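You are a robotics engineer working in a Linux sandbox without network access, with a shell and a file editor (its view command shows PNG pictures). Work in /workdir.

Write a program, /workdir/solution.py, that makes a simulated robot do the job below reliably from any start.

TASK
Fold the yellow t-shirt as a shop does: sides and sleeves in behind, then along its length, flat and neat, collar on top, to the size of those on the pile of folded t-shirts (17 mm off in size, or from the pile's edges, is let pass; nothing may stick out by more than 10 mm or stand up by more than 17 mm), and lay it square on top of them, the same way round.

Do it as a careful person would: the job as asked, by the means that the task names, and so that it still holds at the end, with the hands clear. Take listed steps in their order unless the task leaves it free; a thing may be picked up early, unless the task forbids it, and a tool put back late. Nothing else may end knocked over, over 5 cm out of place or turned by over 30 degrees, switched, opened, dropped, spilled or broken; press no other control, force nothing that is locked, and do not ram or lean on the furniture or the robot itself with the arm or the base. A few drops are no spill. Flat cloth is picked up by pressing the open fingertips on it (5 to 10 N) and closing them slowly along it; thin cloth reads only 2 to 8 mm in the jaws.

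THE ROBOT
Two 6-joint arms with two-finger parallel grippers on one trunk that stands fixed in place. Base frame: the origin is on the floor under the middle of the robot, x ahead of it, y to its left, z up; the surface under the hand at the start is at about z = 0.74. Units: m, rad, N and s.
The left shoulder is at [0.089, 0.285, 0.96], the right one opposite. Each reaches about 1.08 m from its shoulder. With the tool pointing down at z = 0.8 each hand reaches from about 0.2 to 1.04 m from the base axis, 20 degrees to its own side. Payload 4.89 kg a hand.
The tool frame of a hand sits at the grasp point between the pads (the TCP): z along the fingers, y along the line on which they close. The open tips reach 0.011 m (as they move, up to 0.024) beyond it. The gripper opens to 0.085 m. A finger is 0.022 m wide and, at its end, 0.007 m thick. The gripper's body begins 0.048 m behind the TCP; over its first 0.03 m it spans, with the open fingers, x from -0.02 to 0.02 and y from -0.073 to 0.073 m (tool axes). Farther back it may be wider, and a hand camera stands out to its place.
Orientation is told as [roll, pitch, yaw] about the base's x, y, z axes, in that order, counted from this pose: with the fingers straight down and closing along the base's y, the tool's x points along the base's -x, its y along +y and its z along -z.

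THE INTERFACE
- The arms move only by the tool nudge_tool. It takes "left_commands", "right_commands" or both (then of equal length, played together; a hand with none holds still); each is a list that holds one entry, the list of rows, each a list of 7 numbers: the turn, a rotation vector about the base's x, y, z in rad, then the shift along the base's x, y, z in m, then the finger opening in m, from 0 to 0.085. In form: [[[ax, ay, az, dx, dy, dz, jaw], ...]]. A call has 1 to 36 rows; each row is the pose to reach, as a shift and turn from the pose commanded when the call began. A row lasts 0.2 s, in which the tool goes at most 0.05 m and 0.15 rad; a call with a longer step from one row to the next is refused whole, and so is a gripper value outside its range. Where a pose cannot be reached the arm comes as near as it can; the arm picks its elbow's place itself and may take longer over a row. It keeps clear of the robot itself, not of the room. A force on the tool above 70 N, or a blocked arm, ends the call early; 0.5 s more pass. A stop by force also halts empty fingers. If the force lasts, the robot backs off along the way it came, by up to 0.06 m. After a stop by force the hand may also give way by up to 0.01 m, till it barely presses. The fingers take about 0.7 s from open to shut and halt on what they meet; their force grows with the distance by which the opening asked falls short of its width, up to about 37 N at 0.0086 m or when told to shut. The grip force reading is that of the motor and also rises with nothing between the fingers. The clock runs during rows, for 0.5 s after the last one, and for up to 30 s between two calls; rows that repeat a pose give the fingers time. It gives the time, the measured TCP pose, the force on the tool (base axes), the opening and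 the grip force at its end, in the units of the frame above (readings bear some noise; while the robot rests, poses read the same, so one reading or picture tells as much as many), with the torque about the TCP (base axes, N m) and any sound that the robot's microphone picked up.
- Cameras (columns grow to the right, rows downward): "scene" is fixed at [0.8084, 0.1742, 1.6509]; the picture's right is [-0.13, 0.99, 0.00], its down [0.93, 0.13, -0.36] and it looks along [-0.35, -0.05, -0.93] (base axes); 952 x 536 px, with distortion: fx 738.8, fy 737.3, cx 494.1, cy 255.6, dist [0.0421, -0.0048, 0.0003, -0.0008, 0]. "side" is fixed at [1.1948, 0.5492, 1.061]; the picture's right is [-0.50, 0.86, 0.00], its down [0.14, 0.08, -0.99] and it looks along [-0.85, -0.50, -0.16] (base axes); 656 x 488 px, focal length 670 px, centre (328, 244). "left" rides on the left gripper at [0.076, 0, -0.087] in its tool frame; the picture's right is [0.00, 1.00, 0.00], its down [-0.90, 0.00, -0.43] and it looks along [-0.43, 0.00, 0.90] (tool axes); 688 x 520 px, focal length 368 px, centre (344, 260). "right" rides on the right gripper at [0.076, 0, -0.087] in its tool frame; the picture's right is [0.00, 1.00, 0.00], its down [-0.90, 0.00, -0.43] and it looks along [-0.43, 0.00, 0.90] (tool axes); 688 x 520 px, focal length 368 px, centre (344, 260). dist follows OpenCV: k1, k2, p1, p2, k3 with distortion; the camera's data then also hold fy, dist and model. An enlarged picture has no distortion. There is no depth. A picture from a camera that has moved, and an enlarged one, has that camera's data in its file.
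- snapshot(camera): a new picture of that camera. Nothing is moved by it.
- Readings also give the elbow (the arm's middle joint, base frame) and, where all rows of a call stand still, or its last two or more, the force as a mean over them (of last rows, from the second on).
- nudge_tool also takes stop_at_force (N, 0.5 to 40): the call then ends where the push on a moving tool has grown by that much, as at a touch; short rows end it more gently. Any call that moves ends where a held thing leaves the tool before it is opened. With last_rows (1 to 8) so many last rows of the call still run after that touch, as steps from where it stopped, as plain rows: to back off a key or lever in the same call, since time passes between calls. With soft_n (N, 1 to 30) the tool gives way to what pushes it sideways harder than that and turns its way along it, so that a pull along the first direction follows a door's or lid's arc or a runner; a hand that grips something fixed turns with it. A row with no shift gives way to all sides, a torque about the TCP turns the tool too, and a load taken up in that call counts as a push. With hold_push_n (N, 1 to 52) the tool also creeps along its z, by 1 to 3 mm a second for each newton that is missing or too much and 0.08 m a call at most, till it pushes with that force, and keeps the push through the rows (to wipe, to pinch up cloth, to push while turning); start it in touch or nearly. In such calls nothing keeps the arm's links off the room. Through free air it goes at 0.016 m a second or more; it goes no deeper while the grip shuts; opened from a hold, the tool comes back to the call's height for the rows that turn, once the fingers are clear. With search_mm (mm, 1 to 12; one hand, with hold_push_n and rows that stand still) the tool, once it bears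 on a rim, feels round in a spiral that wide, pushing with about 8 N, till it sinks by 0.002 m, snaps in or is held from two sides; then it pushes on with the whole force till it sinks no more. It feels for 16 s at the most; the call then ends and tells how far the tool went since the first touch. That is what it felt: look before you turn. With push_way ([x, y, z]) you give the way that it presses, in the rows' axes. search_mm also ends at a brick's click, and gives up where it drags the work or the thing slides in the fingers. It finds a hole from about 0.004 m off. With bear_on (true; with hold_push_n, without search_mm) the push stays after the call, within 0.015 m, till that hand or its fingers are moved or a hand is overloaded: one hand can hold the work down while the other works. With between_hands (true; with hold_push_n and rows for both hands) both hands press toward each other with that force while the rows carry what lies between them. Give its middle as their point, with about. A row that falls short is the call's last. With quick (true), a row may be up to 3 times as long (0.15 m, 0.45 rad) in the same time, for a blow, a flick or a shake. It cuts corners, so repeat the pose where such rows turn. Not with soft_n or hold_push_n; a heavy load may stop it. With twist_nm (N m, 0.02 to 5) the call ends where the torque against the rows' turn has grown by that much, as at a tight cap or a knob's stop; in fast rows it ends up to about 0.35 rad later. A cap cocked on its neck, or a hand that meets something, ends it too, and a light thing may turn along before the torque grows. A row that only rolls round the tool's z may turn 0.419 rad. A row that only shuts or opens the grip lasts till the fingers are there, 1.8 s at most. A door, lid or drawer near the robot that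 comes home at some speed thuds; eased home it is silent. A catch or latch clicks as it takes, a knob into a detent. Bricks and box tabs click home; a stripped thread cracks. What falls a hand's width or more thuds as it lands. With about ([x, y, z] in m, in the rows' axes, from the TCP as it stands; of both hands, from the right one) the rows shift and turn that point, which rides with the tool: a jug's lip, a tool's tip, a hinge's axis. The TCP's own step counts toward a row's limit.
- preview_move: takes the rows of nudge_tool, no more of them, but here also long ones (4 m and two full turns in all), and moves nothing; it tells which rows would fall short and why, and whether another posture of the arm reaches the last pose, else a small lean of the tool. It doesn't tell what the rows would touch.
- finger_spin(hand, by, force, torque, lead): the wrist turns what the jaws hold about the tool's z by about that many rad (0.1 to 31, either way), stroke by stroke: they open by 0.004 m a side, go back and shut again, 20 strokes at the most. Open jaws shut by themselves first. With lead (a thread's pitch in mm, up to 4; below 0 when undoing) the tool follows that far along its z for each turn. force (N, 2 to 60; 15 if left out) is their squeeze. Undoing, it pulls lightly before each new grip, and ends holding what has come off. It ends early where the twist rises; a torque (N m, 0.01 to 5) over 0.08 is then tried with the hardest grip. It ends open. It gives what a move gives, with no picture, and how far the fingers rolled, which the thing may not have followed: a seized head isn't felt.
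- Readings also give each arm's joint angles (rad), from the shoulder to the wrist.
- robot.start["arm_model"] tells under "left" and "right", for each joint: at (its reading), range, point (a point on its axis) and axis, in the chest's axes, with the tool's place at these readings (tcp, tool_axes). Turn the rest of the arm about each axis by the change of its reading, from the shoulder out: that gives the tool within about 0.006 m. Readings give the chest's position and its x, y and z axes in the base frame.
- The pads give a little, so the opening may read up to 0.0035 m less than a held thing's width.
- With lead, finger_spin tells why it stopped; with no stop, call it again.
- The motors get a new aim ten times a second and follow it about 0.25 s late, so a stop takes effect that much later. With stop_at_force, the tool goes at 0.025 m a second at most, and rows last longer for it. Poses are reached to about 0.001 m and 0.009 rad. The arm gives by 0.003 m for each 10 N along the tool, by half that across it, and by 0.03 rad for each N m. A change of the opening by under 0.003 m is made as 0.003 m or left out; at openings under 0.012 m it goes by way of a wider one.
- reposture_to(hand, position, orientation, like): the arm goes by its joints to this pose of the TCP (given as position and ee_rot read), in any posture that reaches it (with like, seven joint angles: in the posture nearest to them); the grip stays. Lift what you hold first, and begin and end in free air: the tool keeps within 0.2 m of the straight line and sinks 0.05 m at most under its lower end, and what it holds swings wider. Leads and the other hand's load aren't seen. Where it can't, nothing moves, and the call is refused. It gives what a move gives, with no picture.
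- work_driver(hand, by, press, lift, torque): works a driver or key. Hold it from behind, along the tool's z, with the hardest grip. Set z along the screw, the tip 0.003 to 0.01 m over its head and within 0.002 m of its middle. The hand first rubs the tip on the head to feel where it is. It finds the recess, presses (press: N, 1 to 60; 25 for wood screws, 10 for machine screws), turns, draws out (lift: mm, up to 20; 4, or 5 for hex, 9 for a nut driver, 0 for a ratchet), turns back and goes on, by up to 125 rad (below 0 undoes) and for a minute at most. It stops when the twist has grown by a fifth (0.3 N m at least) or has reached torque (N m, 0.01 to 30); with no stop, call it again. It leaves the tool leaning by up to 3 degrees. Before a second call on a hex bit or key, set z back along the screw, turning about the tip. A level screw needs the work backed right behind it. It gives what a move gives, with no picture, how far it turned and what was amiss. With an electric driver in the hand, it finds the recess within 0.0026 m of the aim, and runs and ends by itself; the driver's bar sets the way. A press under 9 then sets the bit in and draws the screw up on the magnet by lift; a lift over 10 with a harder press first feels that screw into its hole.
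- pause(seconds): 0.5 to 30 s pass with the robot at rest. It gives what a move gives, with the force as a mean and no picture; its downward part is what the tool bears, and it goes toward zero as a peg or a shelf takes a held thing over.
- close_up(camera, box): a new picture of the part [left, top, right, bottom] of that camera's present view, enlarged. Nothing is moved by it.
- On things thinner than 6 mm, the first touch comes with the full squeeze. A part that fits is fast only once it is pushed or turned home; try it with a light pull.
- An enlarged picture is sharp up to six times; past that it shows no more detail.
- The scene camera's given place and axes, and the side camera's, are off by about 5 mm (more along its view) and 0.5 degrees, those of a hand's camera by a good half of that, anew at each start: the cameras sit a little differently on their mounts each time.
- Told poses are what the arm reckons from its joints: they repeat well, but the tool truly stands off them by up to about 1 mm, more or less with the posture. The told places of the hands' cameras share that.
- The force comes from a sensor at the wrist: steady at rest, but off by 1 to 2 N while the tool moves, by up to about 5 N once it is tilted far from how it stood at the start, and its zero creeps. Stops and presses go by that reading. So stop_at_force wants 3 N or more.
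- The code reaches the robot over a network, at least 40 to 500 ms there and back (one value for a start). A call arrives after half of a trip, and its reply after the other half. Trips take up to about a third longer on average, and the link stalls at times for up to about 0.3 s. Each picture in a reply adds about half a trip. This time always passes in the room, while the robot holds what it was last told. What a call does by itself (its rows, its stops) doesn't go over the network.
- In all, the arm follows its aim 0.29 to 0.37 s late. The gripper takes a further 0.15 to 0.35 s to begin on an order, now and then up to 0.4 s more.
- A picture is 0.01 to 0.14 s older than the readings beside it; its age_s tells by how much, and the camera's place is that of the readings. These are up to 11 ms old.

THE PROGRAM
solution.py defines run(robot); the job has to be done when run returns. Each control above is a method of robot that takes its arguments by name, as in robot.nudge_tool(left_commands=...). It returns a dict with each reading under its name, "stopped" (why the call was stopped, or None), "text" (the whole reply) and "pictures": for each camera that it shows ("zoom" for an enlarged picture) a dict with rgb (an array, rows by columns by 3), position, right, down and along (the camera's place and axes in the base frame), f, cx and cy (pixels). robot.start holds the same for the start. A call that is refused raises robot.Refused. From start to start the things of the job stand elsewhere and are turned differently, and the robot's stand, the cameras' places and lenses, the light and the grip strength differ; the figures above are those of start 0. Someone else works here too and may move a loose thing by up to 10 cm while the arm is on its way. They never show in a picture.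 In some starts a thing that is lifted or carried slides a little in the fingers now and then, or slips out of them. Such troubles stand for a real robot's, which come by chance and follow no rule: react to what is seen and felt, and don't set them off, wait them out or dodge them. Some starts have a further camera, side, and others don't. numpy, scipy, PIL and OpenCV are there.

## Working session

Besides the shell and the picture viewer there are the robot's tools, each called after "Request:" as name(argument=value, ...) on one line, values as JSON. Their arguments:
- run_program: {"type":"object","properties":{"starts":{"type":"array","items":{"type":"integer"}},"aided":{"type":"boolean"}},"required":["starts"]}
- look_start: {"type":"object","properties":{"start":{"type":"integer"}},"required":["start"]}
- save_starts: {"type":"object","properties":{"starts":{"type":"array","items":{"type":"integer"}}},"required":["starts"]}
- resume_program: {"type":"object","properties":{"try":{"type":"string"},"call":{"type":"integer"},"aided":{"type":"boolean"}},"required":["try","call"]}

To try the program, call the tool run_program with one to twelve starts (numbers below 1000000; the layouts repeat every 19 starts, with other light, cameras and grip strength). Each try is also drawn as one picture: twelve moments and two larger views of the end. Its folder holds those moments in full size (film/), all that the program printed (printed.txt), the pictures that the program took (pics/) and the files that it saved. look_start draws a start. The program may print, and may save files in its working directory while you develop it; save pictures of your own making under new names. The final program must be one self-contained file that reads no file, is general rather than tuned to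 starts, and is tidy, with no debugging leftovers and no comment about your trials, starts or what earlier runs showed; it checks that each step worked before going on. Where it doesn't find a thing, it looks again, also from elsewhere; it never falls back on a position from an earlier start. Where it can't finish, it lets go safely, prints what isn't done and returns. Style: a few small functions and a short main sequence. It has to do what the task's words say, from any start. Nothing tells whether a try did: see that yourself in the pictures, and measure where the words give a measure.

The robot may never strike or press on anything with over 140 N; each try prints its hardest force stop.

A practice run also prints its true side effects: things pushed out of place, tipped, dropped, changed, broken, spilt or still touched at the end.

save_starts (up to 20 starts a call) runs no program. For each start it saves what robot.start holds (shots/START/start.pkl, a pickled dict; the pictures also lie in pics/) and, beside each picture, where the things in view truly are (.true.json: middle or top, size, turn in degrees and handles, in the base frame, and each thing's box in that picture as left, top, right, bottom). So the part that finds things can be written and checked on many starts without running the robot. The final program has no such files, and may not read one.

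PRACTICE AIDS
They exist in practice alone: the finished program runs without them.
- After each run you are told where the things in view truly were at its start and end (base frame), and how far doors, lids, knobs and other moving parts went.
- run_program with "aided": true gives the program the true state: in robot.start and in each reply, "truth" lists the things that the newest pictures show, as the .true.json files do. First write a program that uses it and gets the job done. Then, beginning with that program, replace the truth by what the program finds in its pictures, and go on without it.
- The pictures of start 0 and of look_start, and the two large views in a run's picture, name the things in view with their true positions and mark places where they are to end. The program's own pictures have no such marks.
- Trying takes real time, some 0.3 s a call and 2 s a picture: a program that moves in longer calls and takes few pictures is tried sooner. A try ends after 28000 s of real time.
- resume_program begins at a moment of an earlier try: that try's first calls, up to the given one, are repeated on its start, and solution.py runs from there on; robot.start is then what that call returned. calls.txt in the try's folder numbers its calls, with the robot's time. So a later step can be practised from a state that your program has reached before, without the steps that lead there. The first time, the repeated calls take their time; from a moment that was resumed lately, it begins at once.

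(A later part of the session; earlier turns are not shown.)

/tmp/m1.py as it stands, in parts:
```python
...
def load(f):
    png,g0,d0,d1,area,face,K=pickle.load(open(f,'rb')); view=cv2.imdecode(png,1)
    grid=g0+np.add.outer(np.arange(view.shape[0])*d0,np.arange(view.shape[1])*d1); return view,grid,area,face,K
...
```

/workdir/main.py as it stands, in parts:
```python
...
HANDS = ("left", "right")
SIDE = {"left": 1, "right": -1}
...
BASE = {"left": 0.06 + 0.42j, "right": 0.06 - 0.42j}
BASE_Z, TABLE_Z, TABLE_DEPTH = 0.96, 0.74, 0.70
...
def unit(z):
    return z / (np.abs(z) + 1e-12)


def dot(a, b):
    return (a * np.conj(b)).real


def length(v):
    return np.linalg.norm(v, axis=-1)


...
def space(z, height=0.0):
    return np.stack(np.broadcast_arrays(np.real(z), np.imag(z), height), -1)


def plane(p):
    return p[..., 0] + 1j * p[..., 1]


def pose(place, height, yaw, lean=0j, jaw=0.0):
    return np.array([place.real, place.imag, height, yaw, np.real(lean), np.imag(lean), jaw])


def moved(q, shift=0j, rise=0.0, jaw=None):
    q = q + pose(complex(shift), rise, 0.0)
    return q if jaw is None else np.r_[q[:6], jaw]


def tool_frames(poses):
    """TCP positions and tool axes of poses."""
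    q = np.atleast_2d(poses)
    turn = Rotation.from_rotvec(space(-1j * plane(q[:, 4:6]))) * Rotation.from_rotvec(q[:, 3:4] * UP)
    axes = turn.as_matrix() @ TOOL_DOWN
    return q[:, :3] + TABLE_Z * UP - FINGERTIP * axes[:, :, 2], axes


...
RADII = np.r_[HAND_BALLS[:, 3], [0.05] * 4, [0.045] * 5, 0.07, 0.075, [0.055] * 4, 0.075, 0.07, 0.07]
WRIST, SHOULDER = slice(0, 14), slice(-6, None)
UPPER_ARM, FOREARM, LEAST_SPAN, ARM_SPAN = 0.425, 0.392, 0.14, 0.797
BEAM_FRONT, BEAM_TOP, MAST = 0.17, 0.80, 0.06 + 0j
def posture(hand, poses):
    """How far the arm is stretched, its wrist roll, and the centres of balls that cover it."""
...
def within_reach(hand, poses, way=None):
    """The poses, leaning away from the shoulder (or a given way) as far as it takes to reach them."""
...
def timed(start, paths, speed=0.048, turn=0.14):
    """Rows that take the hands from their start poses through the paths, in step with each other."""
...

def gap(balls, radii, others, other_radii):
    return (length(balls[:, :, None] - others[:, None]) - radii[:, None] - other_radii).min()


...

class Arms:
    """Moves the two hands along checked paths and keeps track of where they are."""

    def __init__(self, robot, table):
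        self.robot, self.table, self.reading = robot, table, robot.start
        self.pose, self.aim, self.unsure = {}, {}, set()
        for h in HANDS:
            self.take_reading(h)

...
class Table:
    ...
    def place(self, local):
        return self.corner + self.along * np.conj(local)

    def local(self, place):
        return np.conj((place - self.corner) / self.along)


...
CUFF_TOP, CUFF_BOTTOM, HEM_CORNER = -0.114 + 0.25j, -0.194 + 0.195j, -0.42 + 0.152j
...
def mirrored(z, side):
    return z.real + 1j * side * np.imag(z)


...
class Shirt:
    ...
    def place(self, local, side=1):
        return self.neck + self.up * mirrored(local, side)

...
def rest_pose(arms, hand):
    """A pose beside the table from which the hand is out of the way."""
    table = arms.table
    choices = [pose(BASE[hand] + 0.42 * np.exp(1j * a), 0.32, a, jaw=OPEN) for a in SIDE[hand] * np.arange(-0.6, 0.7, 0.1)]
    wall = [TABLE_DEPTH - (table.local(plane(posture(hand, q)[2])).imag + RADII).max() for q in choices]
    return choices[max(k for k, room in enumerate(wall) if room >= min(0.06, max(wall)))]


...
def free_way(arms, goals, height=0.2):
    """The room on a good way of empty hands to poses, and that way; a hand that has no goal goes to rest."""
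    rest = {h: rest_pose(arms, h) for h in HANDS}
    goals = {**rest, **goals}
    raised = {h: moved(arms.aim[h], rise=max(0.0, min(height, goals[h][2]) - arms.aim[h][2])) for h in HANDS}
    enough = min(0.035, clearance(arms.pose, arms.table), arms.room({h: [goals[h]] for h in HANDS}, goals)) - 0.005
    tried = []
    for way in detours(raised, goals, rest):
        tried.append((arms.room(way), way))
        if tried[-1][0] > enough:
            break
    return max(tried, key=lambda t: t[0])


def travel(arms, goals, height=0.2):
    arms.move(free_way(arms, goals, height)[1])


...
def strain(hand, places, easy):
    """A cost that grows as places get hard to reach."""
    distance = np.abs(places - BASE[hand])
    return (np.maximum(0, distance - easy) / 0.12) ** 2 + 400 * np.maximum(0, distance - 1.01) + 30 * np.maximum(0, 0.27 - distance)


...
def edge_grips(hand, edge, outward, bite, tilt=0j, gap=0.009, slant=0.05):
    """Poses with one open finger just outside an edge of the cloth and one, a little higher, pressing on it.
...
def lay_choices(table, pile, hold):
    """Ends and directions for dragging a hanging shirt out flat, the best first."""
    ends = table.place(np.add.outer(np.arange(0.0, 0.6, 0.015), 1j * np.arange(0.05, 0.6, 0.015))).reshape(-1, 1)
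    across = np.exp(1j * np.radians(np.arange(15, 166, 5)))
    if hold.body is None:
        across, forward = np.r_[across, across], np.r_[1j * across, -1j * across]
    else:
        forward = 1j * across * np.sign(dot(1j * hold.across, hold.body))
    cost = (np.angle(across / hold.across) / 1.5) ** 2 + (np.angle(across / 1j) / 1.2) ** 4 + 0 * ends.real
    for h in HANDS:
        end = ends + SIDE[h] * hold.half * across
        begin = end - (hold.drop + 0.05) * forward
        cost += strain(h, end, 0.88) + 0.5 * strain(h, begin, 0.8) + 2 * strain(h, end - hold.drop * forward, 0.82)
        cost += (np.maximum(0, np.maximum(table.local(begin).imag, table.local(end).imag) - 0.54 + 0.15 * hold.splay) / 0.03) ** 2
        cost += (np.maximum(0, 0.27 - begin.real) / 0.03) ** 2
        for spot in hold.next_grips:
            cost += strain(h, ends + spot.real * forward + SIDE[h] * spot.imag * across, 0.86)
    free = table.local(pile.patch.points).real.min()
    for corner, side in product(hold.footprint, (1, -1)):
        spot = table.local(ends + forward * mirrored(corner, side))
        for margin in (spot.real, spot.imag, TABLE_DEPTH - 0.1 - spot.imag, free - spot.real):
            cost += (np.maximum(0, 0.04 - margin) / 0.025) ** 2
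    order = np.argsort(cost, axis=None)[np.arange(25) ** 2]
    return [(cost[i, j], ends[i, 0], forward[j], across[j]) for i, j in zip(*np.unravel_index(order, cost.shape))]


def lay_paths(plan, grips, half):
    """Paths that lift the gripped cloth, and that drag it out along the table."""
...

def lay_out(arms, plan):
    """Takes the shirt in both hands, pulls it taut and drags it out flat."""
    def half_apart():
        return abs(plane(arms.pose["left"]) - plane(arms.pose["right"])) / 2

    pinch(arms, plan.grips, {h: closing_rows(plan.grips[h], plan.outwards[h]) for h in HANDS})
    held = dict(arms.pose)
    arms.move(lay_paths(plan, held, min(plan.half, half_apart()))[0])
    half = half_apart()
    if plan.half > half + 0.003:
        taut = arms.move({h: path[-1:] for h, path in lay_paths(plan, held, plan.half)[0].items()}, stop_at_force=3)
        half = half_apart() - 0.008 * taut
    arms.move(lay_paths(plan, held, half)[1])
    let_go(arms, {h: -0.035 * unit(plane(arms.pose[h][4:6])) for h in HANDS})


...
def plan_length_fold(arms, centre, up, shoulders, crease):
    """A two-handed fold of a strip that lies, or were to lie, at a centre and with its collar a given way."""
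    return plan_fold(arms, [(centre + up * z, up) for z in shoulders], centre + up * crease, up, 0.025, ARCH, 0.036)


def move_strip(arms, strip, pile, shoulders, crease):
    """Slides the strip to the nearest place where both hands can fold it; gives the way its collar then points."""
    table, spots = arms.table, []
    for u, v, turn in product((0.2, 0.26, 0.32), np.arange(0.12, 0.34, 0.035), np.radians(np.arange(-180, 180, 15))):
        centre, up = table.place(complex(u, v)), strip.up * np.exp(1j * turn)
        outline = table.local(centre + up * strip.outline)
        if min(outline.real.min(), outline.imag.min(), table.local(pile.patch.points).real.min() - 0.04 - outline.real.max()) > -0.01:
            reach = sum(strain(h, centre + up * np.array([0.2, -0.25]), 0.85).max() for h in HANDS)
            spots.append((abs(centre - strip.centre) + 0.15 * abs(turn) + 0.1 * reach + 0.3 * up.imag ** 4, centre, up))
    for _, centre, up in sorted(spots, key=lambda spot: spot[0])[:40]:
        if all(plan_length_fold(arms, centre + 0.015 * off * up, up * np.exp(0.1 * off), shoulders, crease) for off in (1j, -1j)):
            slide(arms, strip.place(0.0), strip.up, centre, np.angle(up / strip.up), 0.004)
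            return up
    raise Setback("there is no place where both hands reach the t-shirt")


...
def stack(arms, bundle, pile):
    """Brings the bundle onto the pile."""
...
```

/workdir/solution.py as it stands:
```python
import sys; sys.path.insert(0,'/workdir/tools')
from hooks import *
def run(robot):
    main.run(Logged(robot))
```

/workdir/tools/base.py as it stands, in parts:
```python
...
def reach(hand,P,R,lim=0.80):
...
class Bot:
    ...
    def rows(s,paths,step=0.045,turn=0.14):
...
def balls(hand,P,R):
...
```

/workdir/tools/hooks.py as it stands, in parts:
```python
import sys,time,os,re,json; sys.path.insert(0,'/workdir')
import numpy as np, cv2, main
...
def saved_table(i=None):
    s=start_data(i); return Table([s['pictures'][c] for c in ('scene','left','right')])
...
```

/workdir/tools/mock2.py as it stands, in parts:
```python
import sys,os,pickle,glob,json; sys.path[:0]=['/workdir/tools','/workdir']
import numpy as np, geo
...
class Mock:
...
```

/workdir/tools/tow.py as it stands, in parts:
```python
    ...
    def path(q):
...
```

```bash
cd /workdir; cat /tmp/m6.txt | grep -v "NO OPTION\|MARKS\|RESULT\|onpile"; cat >> tools/hooks.py <<'E'
def parts(rows,table):
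    out={}; balls={}
    for h in HANDS:
        span,roll,balls[h]=posture(h,rows[h]); wrist=balls[h][:,WRIST]
        ob=np.hypot(np.maximum(0,wrist[...,0]-BEAM_FRONT),np.maximum(0,wrist[...,2]-BEAM_TOP))
        d=dict(reach=10*(ARM_SPAN+.006-span),near=span-LEAST_SPAN,roll=.3*(3-abs(roll)),wall=(TABLE_DEPTH-table.local(plane(balls[h])).imag-RADII).min(1),
               table=(balls[h][:,5:,2]-RADII[5:]).min(1)-TABLE_Z+.01,beam=(np.minimum(ob,abs(plane(wrist)-MAST)-.03)-RADII[WRIST]).min(1),
               shoulder=(length(wrist[:,:,None]-balls[h][:,None,SHOULDER])-RADII[WRIST][:,None]-RADII[SHOULDER]).min((1,2)),axis=abs(plane(wrist[:,8])-BASE[h])-.18)
        out.update({h[0]+'.'+k:v for k,v in d.items()})
    out['arms']=(length(balls['left'][:,:,None]-balls['right'][:,None])-RADII[:,None]-RADII).min((1,2))
    return ' '.join('%s %.3f@%.1f'%(k,v.min(),v.argmin()/len(v)) for k,v in out.items() if v.min()<.02)
E
cat > /tmp/dbg8.py <<'E'
import sys,pickle,time; sys.path[:0]=['/workdir/tools','/workdir']
from hooks import *
from mock2 import Mock
for st in (8,5):
    table=saved_table(st); pile=pickle.load(open(f'/workdir/runs/025_start{st}/seen.pkl','rb'))['pile']; pile.patch=SimpleNamespace(points=pile.points)
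    arms=Arms(Mock(st,[]),table); main.travel(arms,{})
    for d in (153,120,180,30,0,-30):
        up=table.along*np.exp(-1j*np.radians(d)); neck=table.place(.29+.23j)+.19*up
        edges=[(neck+up*mirrored(-.065+.175j,s),up*np.exp(.53j*s)) for s in (1,-1)]
        edges.sort(key=lambda e:-e[0].imag)
        hold=dict(half=.18,drop=.35,bite=.028,splay=.53,footprint=[z+.085 for z in (.05j,CUFF_TOP,HEM_CORNER)],next_grips=[])
        edge=dict(zip(HANDS,edges)); line=edges[0][0]-edges[1][0]
        plan=SimpleNamespace(across=unit(line),body=-up,tilt=0,**hold)
        options=[dict(zip(HANDS,g)) for g in product(*[edge_grips(h,*edge[h],plan.bite) for h in HANDS])]
        print(st,d,len(options),[parts(g,table) for g in options])
        for (cost,plan.end,plan.forward,plan.turned) in lay_choices(table,pile,plan)[::12] if options else []:
            for g in options[:4:3]:
                lift,drag=lay_paths(plan,g,.175)
                print('     %.1f end %s fwd %.0f'%(cost,np.round(table.local(plan.end),2),np.degrees(np.angle(np.conj(plan.forward/table.along)))),parts(timed(g,{h:lift[h]+drag[h] for h in HANDS}),table))
E
cd /tmp/runs/999_start0 && python3 /tmp/dbg8.py
```

```text
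8 153 4 ['', 'r.roll 0.016@0.0', '', 'r.roll 0.016@0.0']
     1.1 end (0.39+0.29j) fwd 0 arms -0.026@0.5
     1.1 end (0.39+0.29j) fwd 0 l.roll -0.041@0.4 r.roll -0.040@0.1 arms -0.026@0.5
     6.2 end (0.4+0.24j) fwd 15 
     6.2 end (0.4+0.24j) fwd 15 l.roll -0.002@1.0 r.roll -0.040@0.1
     15.4 end (0.44+0.2j) fwd -30 r.wall 0.011@0.4 arms -0.064@0.4
     15.4 end (0.44+0.2j) fwd -30 l.roll -0.033@0.2 r.roll -0.032@0.2 r.wall 0.009@0.4 arms -0.070@0.4
8 120 4 ['arms 0.002@0.0', 'arms 0.002@0.0', 'l.roll -0.024@0.0 arms 0.002@0.0', 'l.roll -0.024@0.0 arms 0.002@0.0']
     1.5 end (0.39+0.29j) fwd 0 arms -0.027@0.1
     1.5 end (0.39+0.29j) fwd 0 l.roll -0.036@0.7 r.roll -0.036@0.2 arms -0.027@0.1
     6.7 end (0.38+0.23j) fwd 0 arms -0.026@0.1
     6.7 end (0.38+0.23j) fwd 0 l.roll -0.042@0.8 r.roll -0.035@0.2 arms -0.026@0.1
     15.7 end (0.45+0.29j) fwd 5 l.table 0.015@1.0 arms -0.019@0.1
     15.7 end (0.45+0.29j) fwd 5 l.roll -0.041@0.2 r.roll -0.036@0.2 arms -0.019@0.1
8 180 4 ['', 'r.roll 0.015@0.0', '', 'r.roll 0.015@0.0']
     1.0 end (0.39+0.29j) fwd 0 arms -0.020@0.4
     1.0 end (0.39+0.29j) fwd 0 l.roll -0.036@0.6 r.roll 0.015@0.0 arms -0.020@0.4
     6.2 end (0.4+0.23j) fwd -15 arms -0.044@0.5
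     6.2 end (0.4+0.23j) fwd -15 l.roll -0.022@0.4 r.roll 0.015@0.0 arms -0.044@0.5
     15.3 end (0.42+0.32j) fwd -5 r.wall 0.019@0.5 arms -0.018@0.4
     15.3 end (0.42+0.32j) fwd -5 l.roll -0.038@0.4 r.roll 0.015@0.0 r.wall 0.019@0.5 arms -0.018@0.4
8 30 0 []
8 0 4 ['', '', '', '']
     1.7 end (0.14+0.32j) fwd 150 arms -0.113@1.0
     1.7 end (0.14+0.32j) fwd 150 r.roll -0.035@0.6 arms -0.113@1.0
     4.6 end (0.16+0.36j) fwd 145 r.wall 0.006@1.0 arms -0.110@1.0
     4.6 end (0.16+0.36j) fwd 145 r.roll -0.032@0.6 r.wall 0.006@1.0 arms -0.110@1.0
     10.3 end (0.08+0.3j) fwd 165 arms -0.089@1.0
     10.3 end (0.08+0.3j) fwd 165 r.roll -0.034@0.6 arms -0.089@1.0
8 -30 4 ['', '', '', '']
     1.6 end (0.14+0.32j) fwd 150 arms -0.113@1.0
     1.6 end (0.14+0.32j) fwd 150 l.roll -0.032@0.1 r.roll -0.034@0.5 arms -0.113@1.0
     4.4 end (0.21+0.4j) fwd 130 r.wall -0.010@1.0 arms -0.076@0.9
     4.4 end (0.21+0.4j) fwd 130 l.roll -0.042@0.2 r.roll -0.041@0.4 r.wall -0.010@1.0 arms -0.076@0.9
     10.2 end (0.22+0.32j) fwd 155 arms -0.036@1.0
     10.2 end (0.22+0.32j) fwd 155 l.roll -0.032@0.1 r.roll -0.036@0.6 arms -0.036@1.0
5 153 4 ['arms 0.018@0.0', 'arms 0.018@0.0', 'arms 0.018@0.0', 'arms 0.018@0.0']
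     0.7 end (0.44+0.29j) fwd 0 arms -0.029@0.5
     0.7 end (0.44+0.29j) fwd 0 l.roll -0.042@0.6 r.roll -0.039@0.1 arms -0.029@0.5
     6.1 end (0.4+0.3j) fwd 10 arms -0.025@0.5
     6.1 end (0.4+0.3j) fwd 10 l.roll -0.026@1.0 r.roll -0.040@0.1 arms -0.025@0.5
     15.7 end (0.44+0.17j) fwd -30 arms -0.080@0.4
     15.7 end (0.44+0.17j) fwd -30 l.roll -0.039@0.2 r.roll -0.040@0.2 arms -0.080@0.4
5 120 4 ['arms -0.028@0.0', 'arms -0.028@0.0', 'l.roll -0.011@0.0 arms -0.028@0.0', 'l.roll -0.011@0.0 arms -0.028@0.0']
     1.1 end (0.44+0.29j) fwd 0 arms -0.046@0.0
     1.1 end (0.44+0.29j) fwd 0 l.roll -0.042@0.7 r.roll -0.032@0.2 arms -0.046@0.0
     6.6 end (0.48+0.27j) fwd -5 arms -0.046@0.0
     6.6 end (0.48+0.27j) fwd -5 l.roll -0.021@0.7 r.roll -0.029@0.2 arms -0.046@0.0
     16.1 end (0.44+0.17j) fwd -25 arms -0.078@0.4
     16.1 end (0.44+0.17j) fwd -25 l.roll -0.011@0.0 r.roll -0.038@0.3 arms -0.078@0.4
5 180 4 ['', 'r.roll 0.002@0.0', '', 'r.roll 0.002@0.0']
     0.6 end (0.44+0.29j) fwd 0 arms -0.025@0.4
     0.6 end (0.44+0.29j) fwd 0 l.roll -0.042@0.6 r.roll 0.002@0.0 arms -0.025@0.4
     6.0 end (0.4+0.3j) fwd 10 arms -0.020@0.4
     6.0 end (0.4+0.3j) fwd 10 l.roll -0.026@1.0 r.roll 0.002@0.0 arms -0.020@0.4
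     15.6 end (0.4+0.2j) fwd -5 arms -0.046@0.4
     15.6 end (0.4+0.2j) fwd -5 l.roll -0.041@0.4 r.roll 0.002@0.0 arms -0.046@0.4
5 30 4 ['', '', '', '']
     0.7 end (0.14+0.29j) fwd 160 r.roll -0.038@0.7 arms -0.057@1.0
     0.7 end (0.14+0.29j) fwd 160 l.beam 0.013@1.0 arms -0.057@1.0
     3.5 end (0.15+0.3j) fwd 170 r.roll -0.039@0.7 arms -0.027@1.0
     3.5 end (0.15+0.3j) fwd 170 arms -0.027@1.0
     7.6 end (0.2+0.32j) fwd 170 r.roll -0.034@0.7 arms -0.027@1.0
     7.6 end (0.2+0.32j) fwd 170 arms -0.027@1.0
5 0 4 ['', '', '', '']
     0.4 end (0.14+0.29j) fwd 160 arms -0.057@1.0
     0.4 end (0.14+0.29j) fwd 160 l.beam 0.013@1.0 r.roll -0.037@0.6 arms -0.057@1.0
     3.1 end (0.2+0.29j) fwd 160 arms -0.056@1.0
     3.1 end (0.2+0.29j) fwd 160 r.roll -0.033@0.7 arms -0.056@1.0
     7.2 end (0.2+0.4j) fwd 140 r.wall -0.020@1.0 arms -0.094@1.0
     7.2 end (0.2+0.4j) fwd 140 r.roll -0.038@0.5 r.wall -0.020@1.0 arms -0.094@1.0
5 -30 4 ['', '', '', '']
     0.4 end (0.14+0.29j) fwd 160 arms -0.057@1.0
     0.4 end (0.14+0.29j) fwd 160 l.roll -0.034@0.1 l.beam 0.013@1.0 r.roll -0.038@0.6 arms -0.057@1.0
     3.0 end (0.14+0.3j) fwd 170 arms -0.027@1.0
     3.0 end (0.14+0.3j) fwd 170 l.roll -0.039@0.1 r.roll -0.038@0.7 arms -0.027@1.0
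     7.0 end (0.21+0.34j) fwd 155 arms -0.076@1.0
     7.0 end (0.21+0.34j) fwd 155 l.roll -0.030@0.1 r.roll -0.034@0.6 arms -0.076@1.0
```

```bash
cd /workdir && pkill -f mock3; python3 - <<'E'
s=open('main.py').read()
def rep(a,b,n=1):
    global s
    assert s.count(a)==n,(a,s.count(a)); s=s.replace(a,b)
def between(a,b,new):
    global s
    i=s.index(a); j=s.index(b,i); s=s[:i]+new+s[j:]
between("def pose(","def tool_frames(",'''def pose(place, height, yaw, lean=0j, jaw=0.0):
    return np.stack(np.broadcast_arrays(np.real(place), np.imag(place), height, yaw, np.real(lean), np.imag(lean), jaw), -1)


def moved(q, shift=0j, rise=0.0, jaw=None):
    return q + pose(shift, rise, 0.0, jaw=0.0 if jaw is None else jaw - q[..., 6])


''')
between("def gap(","class Arms:",'''def gaps(balls, radii, others, other_radii):
    squares = (balls ** 2).sum(2)[:, :, None] + (others ** 2).sum(2)[:, None] - 2 * balls @ others.transpose(0, 2, 1)
    return (np.sqrt(np.abs(squares)) - radii[:, None] - other_radii).min((1, 2))


def clearances(rows, table):
    """For each row, the least room (m) that it leaves to the robot itself, to the wall and table, and in reach."""
    room, balls = [], {}
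    for h in HANDS:
        span, roll, balls[h] = posture(h, rows[h])
        wrist = balls[h][:, WRIST]
        over_beam = np.hypot(np.maximum(0, wrist[..., 0] - BEAM_FRONT), np.maximum(0, wrist[..., 2] - BEAM_TOP))
        room += [10 * (ARM_SPAN + 0.006 - span), span - LEAST_SPAN, 0.3 * (3.0 - np.abs(roll)),
                 (TABLE_DEPTH - table.local(plane(balls[h])).imag - RADII).min(1),
                 (balls[h][:, 5:, 2] - RADII[5:]).min(1) - TABLE_Z + 0.01,
                 (np.minimum(over_beam, np.abs(plane(wrist) - MAST) - 0.03) - RADII[WRIST]).min(1),
                 gaps(wrist, RADII[WRIST], balls[h][:, SHOULDER], RADII[SHOULDER]), np.abs(plane(wrist[:, 8]) - BASE[h]) - 0.18]
    return np.min(np.broadcast_arrays(*room, gaps(balls["left"], RADII, balls["right"], RADII)), 0)


def clearance(rows, table):
    return clearances(rows, table).min()


def roomy(stages, table):
    """The numbers of the candidates that have room at all stages; a stage holds each hand's pose for every candidate."""
    kept = np.arange(len(stages[0]["left"]))
    for stage in stages:
        if len(kept):
            kept = kept[clearances({h: within_reach(h, stage[h][kept]) for h in HANDS}, table) > 0.022]
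    return kept


''')
rep('''    rest = {h: rest_pose(arms, h) for h in HANDS}
    for option in sorted(options, key=effort):
''','''    rest = {h: rest_pose(arms, h) for h in HANDS}
    stages = [{h: np.reshape([option[1].get(h, [rest[h]])[k] for option in options], (-1, 7)) for h in HANDS} for k in (0, -1)]
    for option in sorted((options[k] for k in roomy(stages, arms.table)), key=effort):
''')
rep('''    """Ends and directions for dragging a hanging shirt out flat, the best first."""''','''    """Costs, ends, directions and lines of the hands for dragging a hanging shirt out flat, the best first."""''')
rep("np.arange(0.0, 0.6, 0.015), 1j * np.arange(0.05, 0.6, 0.015)","np.arange(0.0, 0.6, 0.02), 1j * np.arange(0.05, 0.6, 0.02)")
rep("""            cost += strain(h, ends + spot.real * forward + SIDE[h] * spot.imag * across, 0.86)""","""            cost += np.minimum(1.5, strain(h, ends + spot.real * forward + SIDE[h] * spot.imag * across, 0.86))""")
between("    order = np.argsort(cost, axis=None)","def lay_out(",'''    i, j = np.unravel_index(np.argsort(cost, axis=None)[:1200], cost.shape)
    return cost[i, j], ends[i, 0], forward[j], across[j]


def lay_paths(plan, grips, half):
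    """Paths that lift the gripped cloth, and that drag it out along the table."""
    lift, drag, forward, across = {}, {}, plan.forward, plan.turned
    middle, begin = np.mean([plane(q) for q in grips.values()]), plan.end - (plan.drop + 0.05) * forward
    for h, q in grips.items():
        yaw = q[3] + np.angle(across / plan.across)
        if plan.splay:
            yaw += np.angle((np.exp(1j * yaw) / forward) ** 2) / 2
        finish, tilt = plan.end + SIDE[h] * half * across, -SIDE[h] * plan.tilt * across
        top = pose(begin + SIDE[h] * half * across, plan.drop + 0.04, yaw, -SIDE[h] * max(plan.tilt, 0.7 * plan.splay) * across)
        lift[h] = [moved(q, rise=0.05, jaw=0)]
        for t in (0.25, 0.5, 0.75, 1):
            place = middle + t * (begin - middle) + SIDE[h] * half * plan.across * (across / plan.across) ** t
            lift[h].append(lift[h][0] + t * (top - lift[h][0]))
            lift[h][-1][..., :3] = space(place, 0.05 + (plan.drop - 0.01) * t ** 0.6)
        splay = plan.splay * SIDE[h] * np.sign(dot(across, 1j * forward))
        trailing = -forward * np.exp(1j * splay)
        drag[h] = [moved(top, 0.02 * forward, -0.04), pose(finish - 0.09 * forward, 0.08, yaw + 0.7 * splay, tilt + 0.3 * trailing),
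                   pose(finish, 0.012, yaw + splay, tilt + 0.55 * trailing)]
    return lift, drag


def lay_ways(arms, pile, edge, hold, extra_tilt):
    """Safe ways for the hands to take their edges (place, outward normal) and lay the shirt out by them."""
    line = edge["left"][0] - edge["right"][0]
    plan = SimpleNamespace(across=unit(line), outwards={h: edge[h][1] for h in HANDS}, **hold)
    plan.body = -sum(plan.outwards.values()) if plan.splay else None
    plan.tilt, near = np.clip(3 * (0.15 - abs(line) / 2), 0, 0.25) + extra_tilt, min(plan.half, abs(line) / 2)
    options = [dict(zip(HANDS, grips)) for grips in product(*(edge_grips(h, *edge[h], plan.bite, -SIDE[h] * plan.tilt * plan.across) for h in HANDS))]
    options = [grips for grips in options if clearance(grips, arms.table) > 0.02]
    costs, *choices = lay_choices(arms.table, pile, plan) if options else [None]
    for plan.grips in options:
        plan.end, plan.forward, plan.turned = choices
        lift, drag = lay_paths(plan, plan.grips, near)[0], lay_paths(plan, plan.grips, plan.half)[1]
        for k in roomy([{h: (lift[h] + drag[h])[k] for h in HANDS} for k in (-1, 4, 2, -2)], arms.table)[:100:11]:
            plan.end, plan.forward, plan.turned = (choice[k] for choice in choices)
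            lift, drag = lay_paths(plan, plan.grips, near)
            if all(arms.room({h: lift[h] + path[h] for h in HANDS}, plan.grips) > 0.02 for path in (drag, lay_paths(plan, plan.grips, plan.half)[1])):
                yield SimpleNamespace(cost=costs[k] + 5 * extra_tilt + sum(strain(h, edge[h][0], 0.88) for h in HANDS), **vars(plan))
                break


def plan_lay(arms, pile, edges, hold):
    """The cheapest safe way, if any, to lay the shirt out by two edges."""
    plans = []
    for extra_tilt, pair in product((0.0, 0.3), (edges, edges[::-1])):
        if not plans or not extra_tilt or min(plan.cost for plan in plans) > 4:
            plans += lay_ways(arms, pile, dict(zip(HANDS, pair)), hold, extra_tilt)
    return min(plans, key=lambda plan: plan.cost, default=None)


''')
open('main.py','w').write(s)
E
cat > /tmp/dbg8.py <<'E'
import sys,pickle,time; sys.path[:0]=['/workdir/tools','/workdir']
from hooks import *
from mock2 import Mock
for st in map(int,sys.argv[1:]):
    table=saved_table(st); pile=pickle.load(open(f'/workdir/runs/025_start{st}/seen.pkl','rb'))['pile']; pile.patch=SimpleNamespace(points=pile.points)
    arms=Arms(Mock(st,[]),table); main.travel(arms,{})
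    for d in (153,120,180,30,0,-30):
        up=table.along*np.exp(-1j*np.radians(d)); neck=table.place(.29+.23j)+.19*up
        edges=[(neck+up*mirrored(-.065+.175j,s),up*np.exp(.53j*s)) for s in (1,-1)]; out=[]; t=time.time()
        for ng in ([.05+.07j,-.33+.07j],[])[d<90:][:1]:
            hold=dict(half=.18,drop=.35,bite=.028,splay=.53,footprint=[z+.085 for z in (.05j,CUFF_TOP,HEM_CORNER)],next_grips=ng)
            p=plan_lay(arms,pile,edges,hold)
            out.append(p and '%.1f end %s fwd %.0f tilt %.1f'%(p.cost,np.round(table.local(p.end),2),np.degrees(np.angle(np.conj(p.forward/table.along))),p.tilt))
        print(st,d,out,'%.1f s'%(time.time()-t),flush=True)
E
cd /tmp/runs/999_start0 && (python3 /tmp/dbg8.py 18 9 6 > /tmp/o2.txt &); python3 /tmp/dbg8.py 8 5 7 2; cat /tmp/o2.txt
```

```text
8 153 ['3.6 end (0.4+0.27j) fwd 10 tilt 0.0'] 0.4 s
8 120 [None] 0.0 s
8 180 ['3.5 end (0.4+0.27j) fwd 10 tilt 0.0'] 0.4 s
8 30 [None] 0.0 s
8 0 ['7.1 end (0.12+0.27j) fwd 170 tilt 0.3'] 1.2 s
8 -30 ['6.6 end (0.12+0.27j) fwd 170 tilt 0.3'] 1.4 s
5 153 ['14.4 end (0.46+0.21j) fwd 0 tilt 0.3'] 0.3 s
5 120 [None] 0.0 s
5 180 ['3.6 end (0.46+0.29j) fwd 10 tilt 0.0'] 0.3 s
5 30 ['4.1 end (0.14+0.27j) fwd 165 tilt 0.3'] 1.1 s
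5 0 ['3.2 end (0.12+0.27j) fwd 175 tilt 0.0'] 0.5 s
5 -30 ['3.3 end (0.12+0.27j) fwd 175 tilt 0.0'] 0.6 s
7 153 ['1.8 end (0.44+0.27j) fwd -5 tilt 0.0'] 0.3 s
7 120 ['2.2 end (0.44+0.27j) fwd -5 tilt 0.0'] 0.3 s
7 180 ['1.7 end (0.44+0.27j) fwd 0 tilt 0.0'] 0.5 s
7 30 ['0.3 end (0.16+0.29j) fwd 165 tilt 0.0'] 0.4 s
7 0 ['0.1 end (0.16+0.29j) fwd 165 tilt 0.0'] 0.4 s
7 -30 ['0.1 end (0.16+0.29j) fwd 165 tilt 0.0'] 0.2 s
2 153 ['0.4 end (0.4+0.29j) fwd 15 tilt 0.0'] 1.3 s
2 120 ['1.5 end (0.4+0.31j) fwd 20 tilt 0.0'] 2.0 s
2 180 ['0.2 end (0.4+0.29j) fwd 15 tilt 0.0'] 0.7 s
2 30 ['5.3 end (0.12+0.27j) fwd -180 tilt 0.0'] 1.3 s
2 0 ['5.1 end (0.12+0.27j) fwd -180 tilt 0.0'] 0.6 s
2 -30 ['1.9 end (0.28+0.41j) fwd 75 tilt 0.0'] 1.7 s
18 153 ['3.6 end (0.4+0.27j) fwd 10 tilt 0.0'] 0.3 s
18 120 [None] 0.0 s
18 180 ['3.5 end (0.4+0.27j) fwd 10 tilt 0.0'] 0.3 s
18 30 [None] 0.0 s
18 0 ['7.1 end (0.12+0.27j) fwd 170 tilt 0.3'] 1.2 s
18 -30 ['6.6 end (0.12+0.27j) fwd 170 tilt 0.3'] 1.4 s
9 153 ['9.8 end (0.46+0.23j) fwd 5 tilt 0.3'] 0.7 s
9 120 [None] 0.0 s
9 180 ['5.1 end (0.46+0.25j) fwd 5 tilt 0.0'] 0.6 s
9 30 ['24.4 end (0.18+0.27j) fwd 170 tilt 0.3'] 1.0 s
9 0 ['7.0 end (0.18+0.27j) fwd 170 tilt 0.3'] 1.2 s
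9 -30 ['9.1 end (0.12+0.23j) fwd 175 tilt 0.0'] 1.3 s
6 153 ['2.0 end (0.44+0.27j) fwd -5 tilt 0.0'] 0.5 s
6 120 ['2.3 end (0.44+0.27j) fwd -5 tilt 0.0'] 0.8 s
6 180 ['1.9 end (0.44+0.27j) fwd -5 tilt 0.0'] 0.5 s
6 30 ['0.3 end (0.18+0.29j) fwd 165 tilt 0.0'] 0.4 s
6 0 ['0.0 end (0.18+0.29j) fwd 165 tilt 0.0'] 0.4 s
6 -30 ['0.0 end (0.18+0.29j) fwd 165 tilt 0.0'] 0.2 s
```

```bash
cd /workdir && (timeout 560 python3 tools/mock3.py 6 9 18 > /tmp/m6.txt 2>&1 &) ; timeout 560 python3 tools/mock3.py 5 7 8 2>&1 | grep -v "NO OPTION\|MARKS\|RESULT\|onpile\|PILE\|lined" | cut -c5-130; sleep 20; cat /tmp/m6.txt | grep -v "NO OPTION\|MARKS\|RESULT\|onpile\|PILE\|lined" | cut -c5-130
```

```text
= 5 clock 238.8 cpu 22
   SHIRT area 0.036 up False score 99 uneven 18.94 collar 0.59 at (0.41+0.25j) dir 85
   SHIRT area 0.036 up False score 98 uneven 18.94 collar 0.55 at (0.41+0.25j) dir 74
   PLAN cost 1.16 end (0.46+0.27j) forward 5 grips {'left': ((0.446+0.151j), [-0.3, 0.36, -0.16]), 'right': ((0.307+0.334j), [
   PINCH {'left': ((0.446+0.151j), 'lean 0.39'), 'right': ((0.307+0.334j), 'lean 0.06')}
   SHIRT area 0.111 up True score 330 uneven 7.61 collar 1.00 at (0.35+0.26j) dir 148
   PLAN cost 3.76 end (0.46+0.29j) forward 10 grips {'left': ((0.178+0.186j), [-1.54, 0.05, 0.0]), 'right': ((0.36+0.474j), [-
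   PINCH {'left': ((0.178+0.186j), 'lean 0.05'), 'right': ((0.36+0.474j), 'lean 0.05')}
   SHIRT area 0.140 up False score 404 uneven 0.70 collar 0.96 at (0.34+0.27j) dir 10
   PINCH {'right': ((0.428+0.065j), 'lean 0.05')}
   SHIRT area 0.114 up False score 300 uneven 3.93 collar 0.96 at (0.32+0.3j) dir 10
   PINCH {'right': ((0.176+0.089j), 'lean 0.05')}
   SHIRT area 0.105 up False score 268 uneven 4.24 collar 0.89 at (0.33+0.31j) dir 10
   PINCH {'right': ((0.353+0.491j), 'lean 0.05')}
   SHIRT area 0.079 up False score 166 uneven 8.52 collar 0.89 at (0.32+0.28j) dir 10
   PINCH {'right': ((0.125+0.382j), 'lean 0.05')}
   SHIRT area 0.069 up False score 134 uneven 9.07 collar 0.89 at (0.34+0.27j) dir 10
   BOX strip 0.420 x 0.168 extent [-0.21  -0.094  0.093] top 0.813 local (0.336+0.268j)
   SLIDE (0.34+0.27j) (0.32+0.12j) -2.88
   PINCH {'right': ((0.144+0.207j), 'lean 0.25'), 'left': ((0.132+0.067j), 'lean 0.25')}
   BOX bundle 0.254 x 0.169 extent [-0.127 -0.09   0.09 ] top 0.813 local (0.502+0.104j)
   SLIDE (0.49+0.11j) (0.38+0.23j) -2.1
   PINCH {'right': ((0.476+0.213j), 'lean 0.20')}
= 7 clock 127.5 cpu 18
   SHIRT area 0.034 up False score 96 uneven 18.94 collar 0.59 at (0.34+0.17j) dir 91
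   SHIRT area 0.034 up False score 96 uneven 18.94 collar 0.58 at (0.34+0.17j) dir 90
   PLAN cost 1.79 end (0.5+0.25j) forward -5 grips {'left': ((0.399+0.084j), [-0.62, -0.05, -0.03]), 'right': ((0.223+0.224j),
   PINCH {'left': ((0.399+0.084j), 'lean 0.06'), 'right': ((0.223+0.224j), 'lean 0.06')}
   SHIRT area 0.111 up True score 334 uneven 7.78 collar 1.00 at (0.39+0.26j) dir 138
   PLAN cost 1.94 end (0.44+0.27j) forward -5 grips {'left': ((0.208+0.215j), [-1.36, 0.05, 0.01]), 'right': ((0.438+0.467j), 
   PINCH {'left': ((0.208+0.215j), 'lean 0.05'), 'right': ((0.438+0.467j), 'lean 0.05')}
   SHIRT area 0.140 up False score 408 uneven 0.63 collar 1.00 at (0.32+0.28j) dir -5
   PINCH {'left': ((0.351+0.06j), 'lean 0.24'), 'right': ((0.114+0.149j), 'lean 0.05')}
   SHIRT area 0.105 up False score 271 uneven 4.22 collar 0.92 at (0.32+0.33j) dir -5
   PINCH {'right': ((0.388+0.492j), 'lean 0.05')}
   SHIRT area 0.080 up False score 170 uneven 8.41 collar 0.92 at (0.3+0.3j) dir -5
   PINCH {'right': ((0.14+0.446j), 'lean 0.05')}
   SHIRT area 0.070 up False score 139 uneven 9.00 collar 0.92 at (0.32+0.28j) dir -5
   BOX strip 0.419 x 0.170 extent [-0.211 -0.094  0.094] top 0.813 local (0.315+0.281j)
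   PRINT Setback: there is no place where both hands reach the t-shirt
   PRINT Setback: there is no place where both hands reach the t-shirt
   PRINT Setback: there is no place where both hands reach the t-shirt
   PRINT Setback: there is no place where both hands reach the t-shirt
   PRINT Setback: there is no place where both hands reach the t-shirt
   PRINT Setback: the collar end does not fold over
= 8 clock 243.4 cpu 22
   SHIRT area 0.035 up False score 98 uneven 18.94 collar 0.53 at (0.37+0.26j) dir 44
   SHIRT area 0.035 up False score 98 uneven 18.94 collar 0.55 at (0.37+0.26j) dir 45
   PLAN cost 2.89 end (0.44+0.25j) forward 0 grips {'left': ((0.351+0.158j), [-3.52, 0.46, -0.24]), 'right': ((0.326+0.384j), 
   PINCH {'left': ((0.351+0.158j), 'lean 0.52'), 'right': ((0.326+0.384j), 'lean 0.05')}
   SHIRT area 0.112 up True score 332 uneven 7.04 collar 1.00 at (0.33+0.25j) dir 143
   PLAN cost 3.97 end (0.4+0.27j) forward 10 grips {'left': ((0.152+0.19j), [-1.45, 0.06, -0.11]), 'right': ((0.359+0.461j), [
   PINCH {'left': ((0.152+0.19j), 'lean 0.13'), 'right': ((0.359+0.461j), 'lean 0.05')}
   SHIRT area 0.140 up False score 401 uneven 0.62 collar 0.96 at (0.28+0.25j) dir 10
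   PINCH {'right': ((0.368+0.045j), 'lean 0.05')}
   SHIRT area 0.115 up False score 300 uneven 3.87 collar 0.96 at (0.26+0.28j) dir 10
   PINCH {'right': ((0.115+0.069j), 'lean 0.05')}
   SHIRT area 0.105 up False score 269 uneven 4.13 collar 0.93 at (0.27+0.29j) dir 10
   PINCH {'right': ((0.293+0.472j), 'lean 0.05')}
   SHIRT area 0.080 up False score 167 uneven 8.26 collar 0.93 at (0.26+0.26j) dir 10
   PINCH {'right': ((0.066+0.363j), 'lean 0.05')}
   SHIRT area 0.071 up False score 139 uneven 8.82 collar 0.93 at (0.28+0.25j) dir 10
   BOX strip 0.420 x 0.172 extent [-0.211 -0.096  0.095] top 0.813 local (0.277+0.248j)
   SLIDE (0.28+0.25j) (0.26+0.12j) -2.88
   PINCH {'right': ((0.085+0.207j), 'lean 0.25'), 'left': ((0.072+0.066j), 'lean 0.25')}
   BOX bundle 0.255 x 0.174 extent [-0.128 -0.092  0.092] top 0.813 local (0.445+0.105j)
   SLIDE (0.43+0.11j) (0.4+0.38j) -1.89
   PINCH {'right': ((0.491+0.35j), 'lean 0.20')}
= 6 clock 149.1 cpu 18
   SHIRT area 0.036 up False score 96 uneven 18.94 collar 0.59 at (0.35+0.15j) dir 58
   SHIRT area 0.036 up False score 98 uneven 18.94 collar 0.59 at (0.35+0.15j) dir 58
   PLAN cost 0.22 end (0.22+0.27j) forward 160 grips {'left': ((0.337+0.045j), [0.06, -0.02, -0.05]), 'right': ((0.291+0.27j),
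   PINCH {'left': ((0.337+0.045j), 'lean 0.05'), 'right': ((0.291+0.27j), 'lean 0.05')}
   SHIRT area 0.111 up False score 333 uneven 7.13 collar 1.00 at (0.33+0.23j) dir 17
   PLAN cost 0.16 end (0.18+0.29j) forward 165 grips {'left': ((0.47+0.115j), [-1.34, -0.05, -0.01]), 'right': ((0.369+0.441j)
   PINCH {'left': ((0.47+0.115j), 'lean 0.05'), 'right': ((0.369+0.441j), 'lean 0.05')}
   SHIRT area 0.140 up True score 409 uneven 0.66 collar 1.00 at (0.3+0.26j) dir 165
   PLAN cost 1.93 end (0.44+0.27j) forward -5 grips {'left': ((0.124+0.129j), [-1.84, 0.05, -0.01]), 'right': ((0.213+0.457j),
   PINCH {'left': ((0.124+0.129j), 'lean 0.05'), 'right': ((0.213+0.457j), 'lean 0.05')}
   SHIRT area 0.140 up False score 403 uneven 0.65 collar 0.96 at (0.32+0.28j) dir -5
   PINCH {'left': ((0.351+0.06j), 'lean 0.24'), 'right': ((0.115+0.15j), 'lean 0.05')}
   SHIRT area 0.105 up False score 272 uneven 4.16 collar 0.92 at (0.32+0.33j) dir -5
   PINCH {'right': ((0.388+0.492j), 'lean 0.05')}
   SHIRT area 0.080 up False score 168 uneven 8.32 collar 0.92 at (0.3+0.3j) dir -5
   PINCH {'right': ((0.141+0.445j), 'lean 0.05')}
   SHIRT area 0.071 up False score 139 uneven 8.80 collar 0.92 at (0.32+0.28j) dir -5
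   BOX strip 0.420 x 0.171 extent [-0.211 -0.095  0.096] top 0.813 local (0.315+0.281j)
   PRINT Setback: there is no place where both hands reach the t-shirt
   PRINT Setback: there is no place where both hands reach the t-shirt
   PRINT Setback: there is no place where both hands reach the t-shirt
   PRINT Setback: there is no place where both hands reach the t-shirt
   PRINT Setback: there is no place where both hands reach the t-shirt
   PRINT Setback: the collar end does not fold over
= 9 clock 265.6 cpu 56
   SHIRT area 0.035 up False score 99 uneven 18.94 collar 0.55 at (0.37+0.27j) dir 89
   SHIRT area 0.035 up False score 100 uneven 18.94 collar 0.56 at (0.37+0.27j) dir 89
   SLIDE (0.37+0.27j) (0.22+0.22j) 0.0
   SHIRT area 0.035 up False score 100 uneven 18.94 collar 0.54 at (0.22+0.22j) dir 89
   SLIDE (0.22+0.22j) (0.22+0.22j) 0.52
   SHIRT area 0.035 up False score 98 uneven 18.94 collar 0.56 at (0.22+0.22j) dir 58
   PLAN cost 2.82 end (0.46+0.25j) forward 15 grips {'left': ((0.337+0.167j), [-1.02, 0.12, -0.29]), 'right': ((0.125+0.262j),
   PINCH {'left': ((0.337+0.167j), 'lean 0.32'), 'right': ((0.125+0.262j), 'lean 0.05')}
   SHIRT area 0.111 up True score 333 uneven 7.06 collar 0.96 at (0.35+0.22j) dir 158
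   PLAN cost 5.21 end (0.46+0.25j) forward 5 grips {'left': ((0.198+0.117j), [-1.71, 0.05, -0.01]), 'right': ((0.327+0.433j), 
   PINCH {'left': ((0.198+0.117j), 'lean 0.05'), 'right': ((0.327+0.433j), 'lean 0.05')}
   SHIRT area 0.140 up False score 402 uneven 0.68 collar 0.96 at (0.34+0.24j) dir 5
   PINCH {'right': ((0.408+0.028j), 'lean 0.05')}
   SHIRT area 0.115 up False score 303 uneven 3.90 collar 0.96 at (0.32+0.27j) dir 5
   PINCH {'right': ((0.161+0.075j), 'lean 0.05')}
   SHIRT area 0.105 up False score 270 uneven 4.24 collar 0.89 at (0.33+0.28j) dir 5
   PINCH {'right': ((0.37+0.46j), 'lean 0.05')}
   SHIRT area 0.079 up False score 165 uneven 8.44 collar 0.89 at (0.32+0.25j) dir 5
   PINCH {'right': ((0.133+0.37j), 'lean 0.05')}
   SHIRT area 0.069 up False score 136 uneven 9.06 collar 0.89 at (0.34+0.24j) dir 5
   BOX strip 0.420 x 0.168 extent [-0.211 -0.094  0.094] top 0.813 local (0.335+0.239j)
   SLIDE (0.34+0.24j) (0.32+0.12j) -2.88
   PINCH {'right': ((0.151+0.222j), 'lean 0.25'), 'left': ((0.128+0.083j), 'lean 0.25')}
   BOX bundle 0.251 x 0.170 extent [-0.126 -0.091  0.091] top 0.813 local (0.497+0.09j)
   SLIDE (0.48+0.09j) (0.5+0.44j) -1.46
   PINCH {'right': ((0.551+0.359j), 'lean 0.20')}
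```

```bash
cd /workdir && sed -i 's/key=lambda spot: spot\[0\])\[:40\]:/key=lambda spot: spot[0]):/' main.py; sed -n '/= 18/,$p' /tmp/m6.txt | grep -v "NO OPTION\|MARKS\|RESULT\|onpile\|PILE\|lined" | cut -c5-130; cat > /tmp/dbg6.py <<'E'
import sys,pickle,time; sys.path[:0]=['/workdir/tools','/workdir']
from hooks import *
from mock2 import Mock
def peek(arms,options):
    res=[]
    for o in options:
        rows=timed({h:moved(p[0],rise=.11) for h,p in o[1].items()},o[1]); res.append((clearance(rows,arms.table),o[0],parts(rows,arms.table)))
    res.sort(key=lambda r:-r[0]); print('   ',len(options),res[0][2] if res else '', '|',res[0][1] if res else '')
main.easiest=peek
for st in map(int,sys.argv[1:]):
    table=saved_table(st); arms=Arms(Mock(st,[]),table); main.travel(arms,{})
    for c,d in ((.32+.12j,0),(.32+.2j,0),(.32+.12j,-20),(.32+.2j,-30),(.32+.2j,20)):
        up=table.along*np.exp(-1j*np.radians(d)); print(st,c,d)
        plan_length_fold(arms,table.place(c),up,[.195+.074j,.195-.074j],.21-.26)
E
cd /tmp/runs/999_start0 && python3 /tmp/dbg6.py 6 7 5
```

```text
= 18 clock 238.8 cpu 22
   SHIRT area 0.034 up False score 98 uneven 18.94 collar 0.56 at (0.42+0.17j) dir 66
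   SHIRT area 0.034 up False score 96 uneven 18.94 collar 0.56 at (0.42+0.17j) dir 67
   PLAN cost 2.81 end (0.44+0.25j) forward 0 grips {'left': ((0.443+0.071j), [-0.24, 0.42, -0.16]), 'right': ((0.333+0.267j), 
   PINCH {'left': ((0.443+0.071j), 'lean 0.45'), 'right': ((0.333+0.267j), 'lean 0.06')}
   SHIRT area 0.111 up True score 330 uneven 6.99 collar 1.00 at (0.33+0.25j) dir 143
   PLAN cost 3.98 end (0.4+0.27j) forward 10 grips {'left': ((0.152+0.191j), [-1.45, 0.06, -0.12]), 'right': ((0.359+0.461j), 
   PINCH {'left': ((0.152+0.191j), 'lean 0.13'), 'right': ((0.359+0.461j), 'lean 0.05')}
   SHIRT area 0.140 up False score 402 uneven 0.64 collar 0.96 at (0.28+0.25j) dir 10
   PINCH {'right': ((0.368+0.045j), 'lean 0.05')}
   SHIRT area 0.115 up False score 300 uneven 3.89 collar 0.96 at (0.26+0.28j) dir 10
   PINCH {'right': ((0.116+0.069j), 'lean 0.05')}
   SHIRT area 0.105 up False score 270 uneven 4.17 collar 0.92 at (0.27+0.29j) dir 10
   PINCH {'right': ((0.293+0.471j), 'lean 0.05')}
   SHIRT area 0.080 up False score 167 uneven 8.32 collar 0.92 at (0.26+0.26j) dir 10
   PINCH {'right': ((0.066+0.362j), 'lean 0.05')}
   SHIRT area 0.070 up False score 138 uneven 8.87 collar 0.89 at (0.28+0.25j) dir 10
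   BOX strip 0.420 x 0.171 extent [-0.211 -0.095  0.095] top 0.813 local (0.277+0.249j)
   SLIDE (0.28+0.25j) (0.26+0.12j) -2.88
   PINCH {'right': ((0.084+0.207j), 'lean 0.25'), 'left': ((0.072+0.067j), 'lean 0.25')}
   BOX bundle 0.254 x 0.173 extent [-0.128 -0.092  0.092] top 0.813 local (0.443+0.104j)
   SLIDE (0.43+0.11j) (0.38+0.44j) -1.65
   PINCH {'right': ((0.453+0.391j), 'lean 0.20')}
6 (0.32+0.12j) 0
    128 l.beam 0.014@0.9 r.beam 0.014@0.9 | 0.6075
6 (0.32+0.2j) 0
    128 l.beam -0.037@0.9 r.near -0.057@0.9 r.beam 0.014@0.9 r.shoulder -0.053@0.9 arms -0.022@0.0 | 0.0
6 (0.32+0.12j) -20
    128 r.beam -0.053@0.9 arms -0.049@0.0 | 22.746977166292403
6 (0.32+0.2j) -30
    128 l.beam -0.003@0.9 | 1.901316072852626
6 (0.32+0.2j) 20
    128 r.beam 0.010@0.9 | 0.6126982366128644
7 (0.32+0.12j) 0
    128 l.beam -0.041@0.9 r.near -0.071@0.9 r.beam 0.017@0.9 r.shoulder -0.064@0.9 r.axis 0.014@0.9 arms -0.022@0.0 | 0.0
7 (0.32+0.2j) 0
    128 l.beam 0.001@0.9 r.beam 0.018@0.9 arms -0.059@0.1 | 34.29313041700304
7 (0.32+0.12j) -20
    128 l.beam 0.014@0.9 r.near -0.038@0.9 r.shoulder -0.030@0.9 arms -0.009@0.9 | 1.2726982366128645
7 (0.32+0.2j) -30
    128 l.beam -0.013@0.9 arms -0.028@0.9 | 2.561316072852626
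7 (0.32+0.2j) 20
    112 l.beam 0.016@0.9 r.near -0.013@0.9 r.beam 0.014@0.9 r.shoulder -0.016@0.9 | 0.005198236612864369
5 (0.32+0.12j) 0
    64 l.beam -0.007@0.9 r.near -0.083@0.9 r.beam 0.009@0.9 r.shoulder -0.075@0.9 r.axis -0.018@0.9 | 1.875
5 (0.32+0.2j) 0
    64 l.beam -0.003@0.9 r.near -0.012@0.9 r.beam 0.009@0.9 r.shoulder -0.030@0.9 | 1.2675
5 (0.32+0.12j) -20
    128 l.beam -0.011@0.9 r.near -0.027@0.9 r.shoulder -0.021@0.9 arms -0.040@0.9 | 1.4601982366128645
5 (0.32+0.2j) -30
    64 l.beam -0.004@0.9 arms -0.075@0.9 | 0.633816072852626
5 (0.32+0.2j) 20
    0  | 
```

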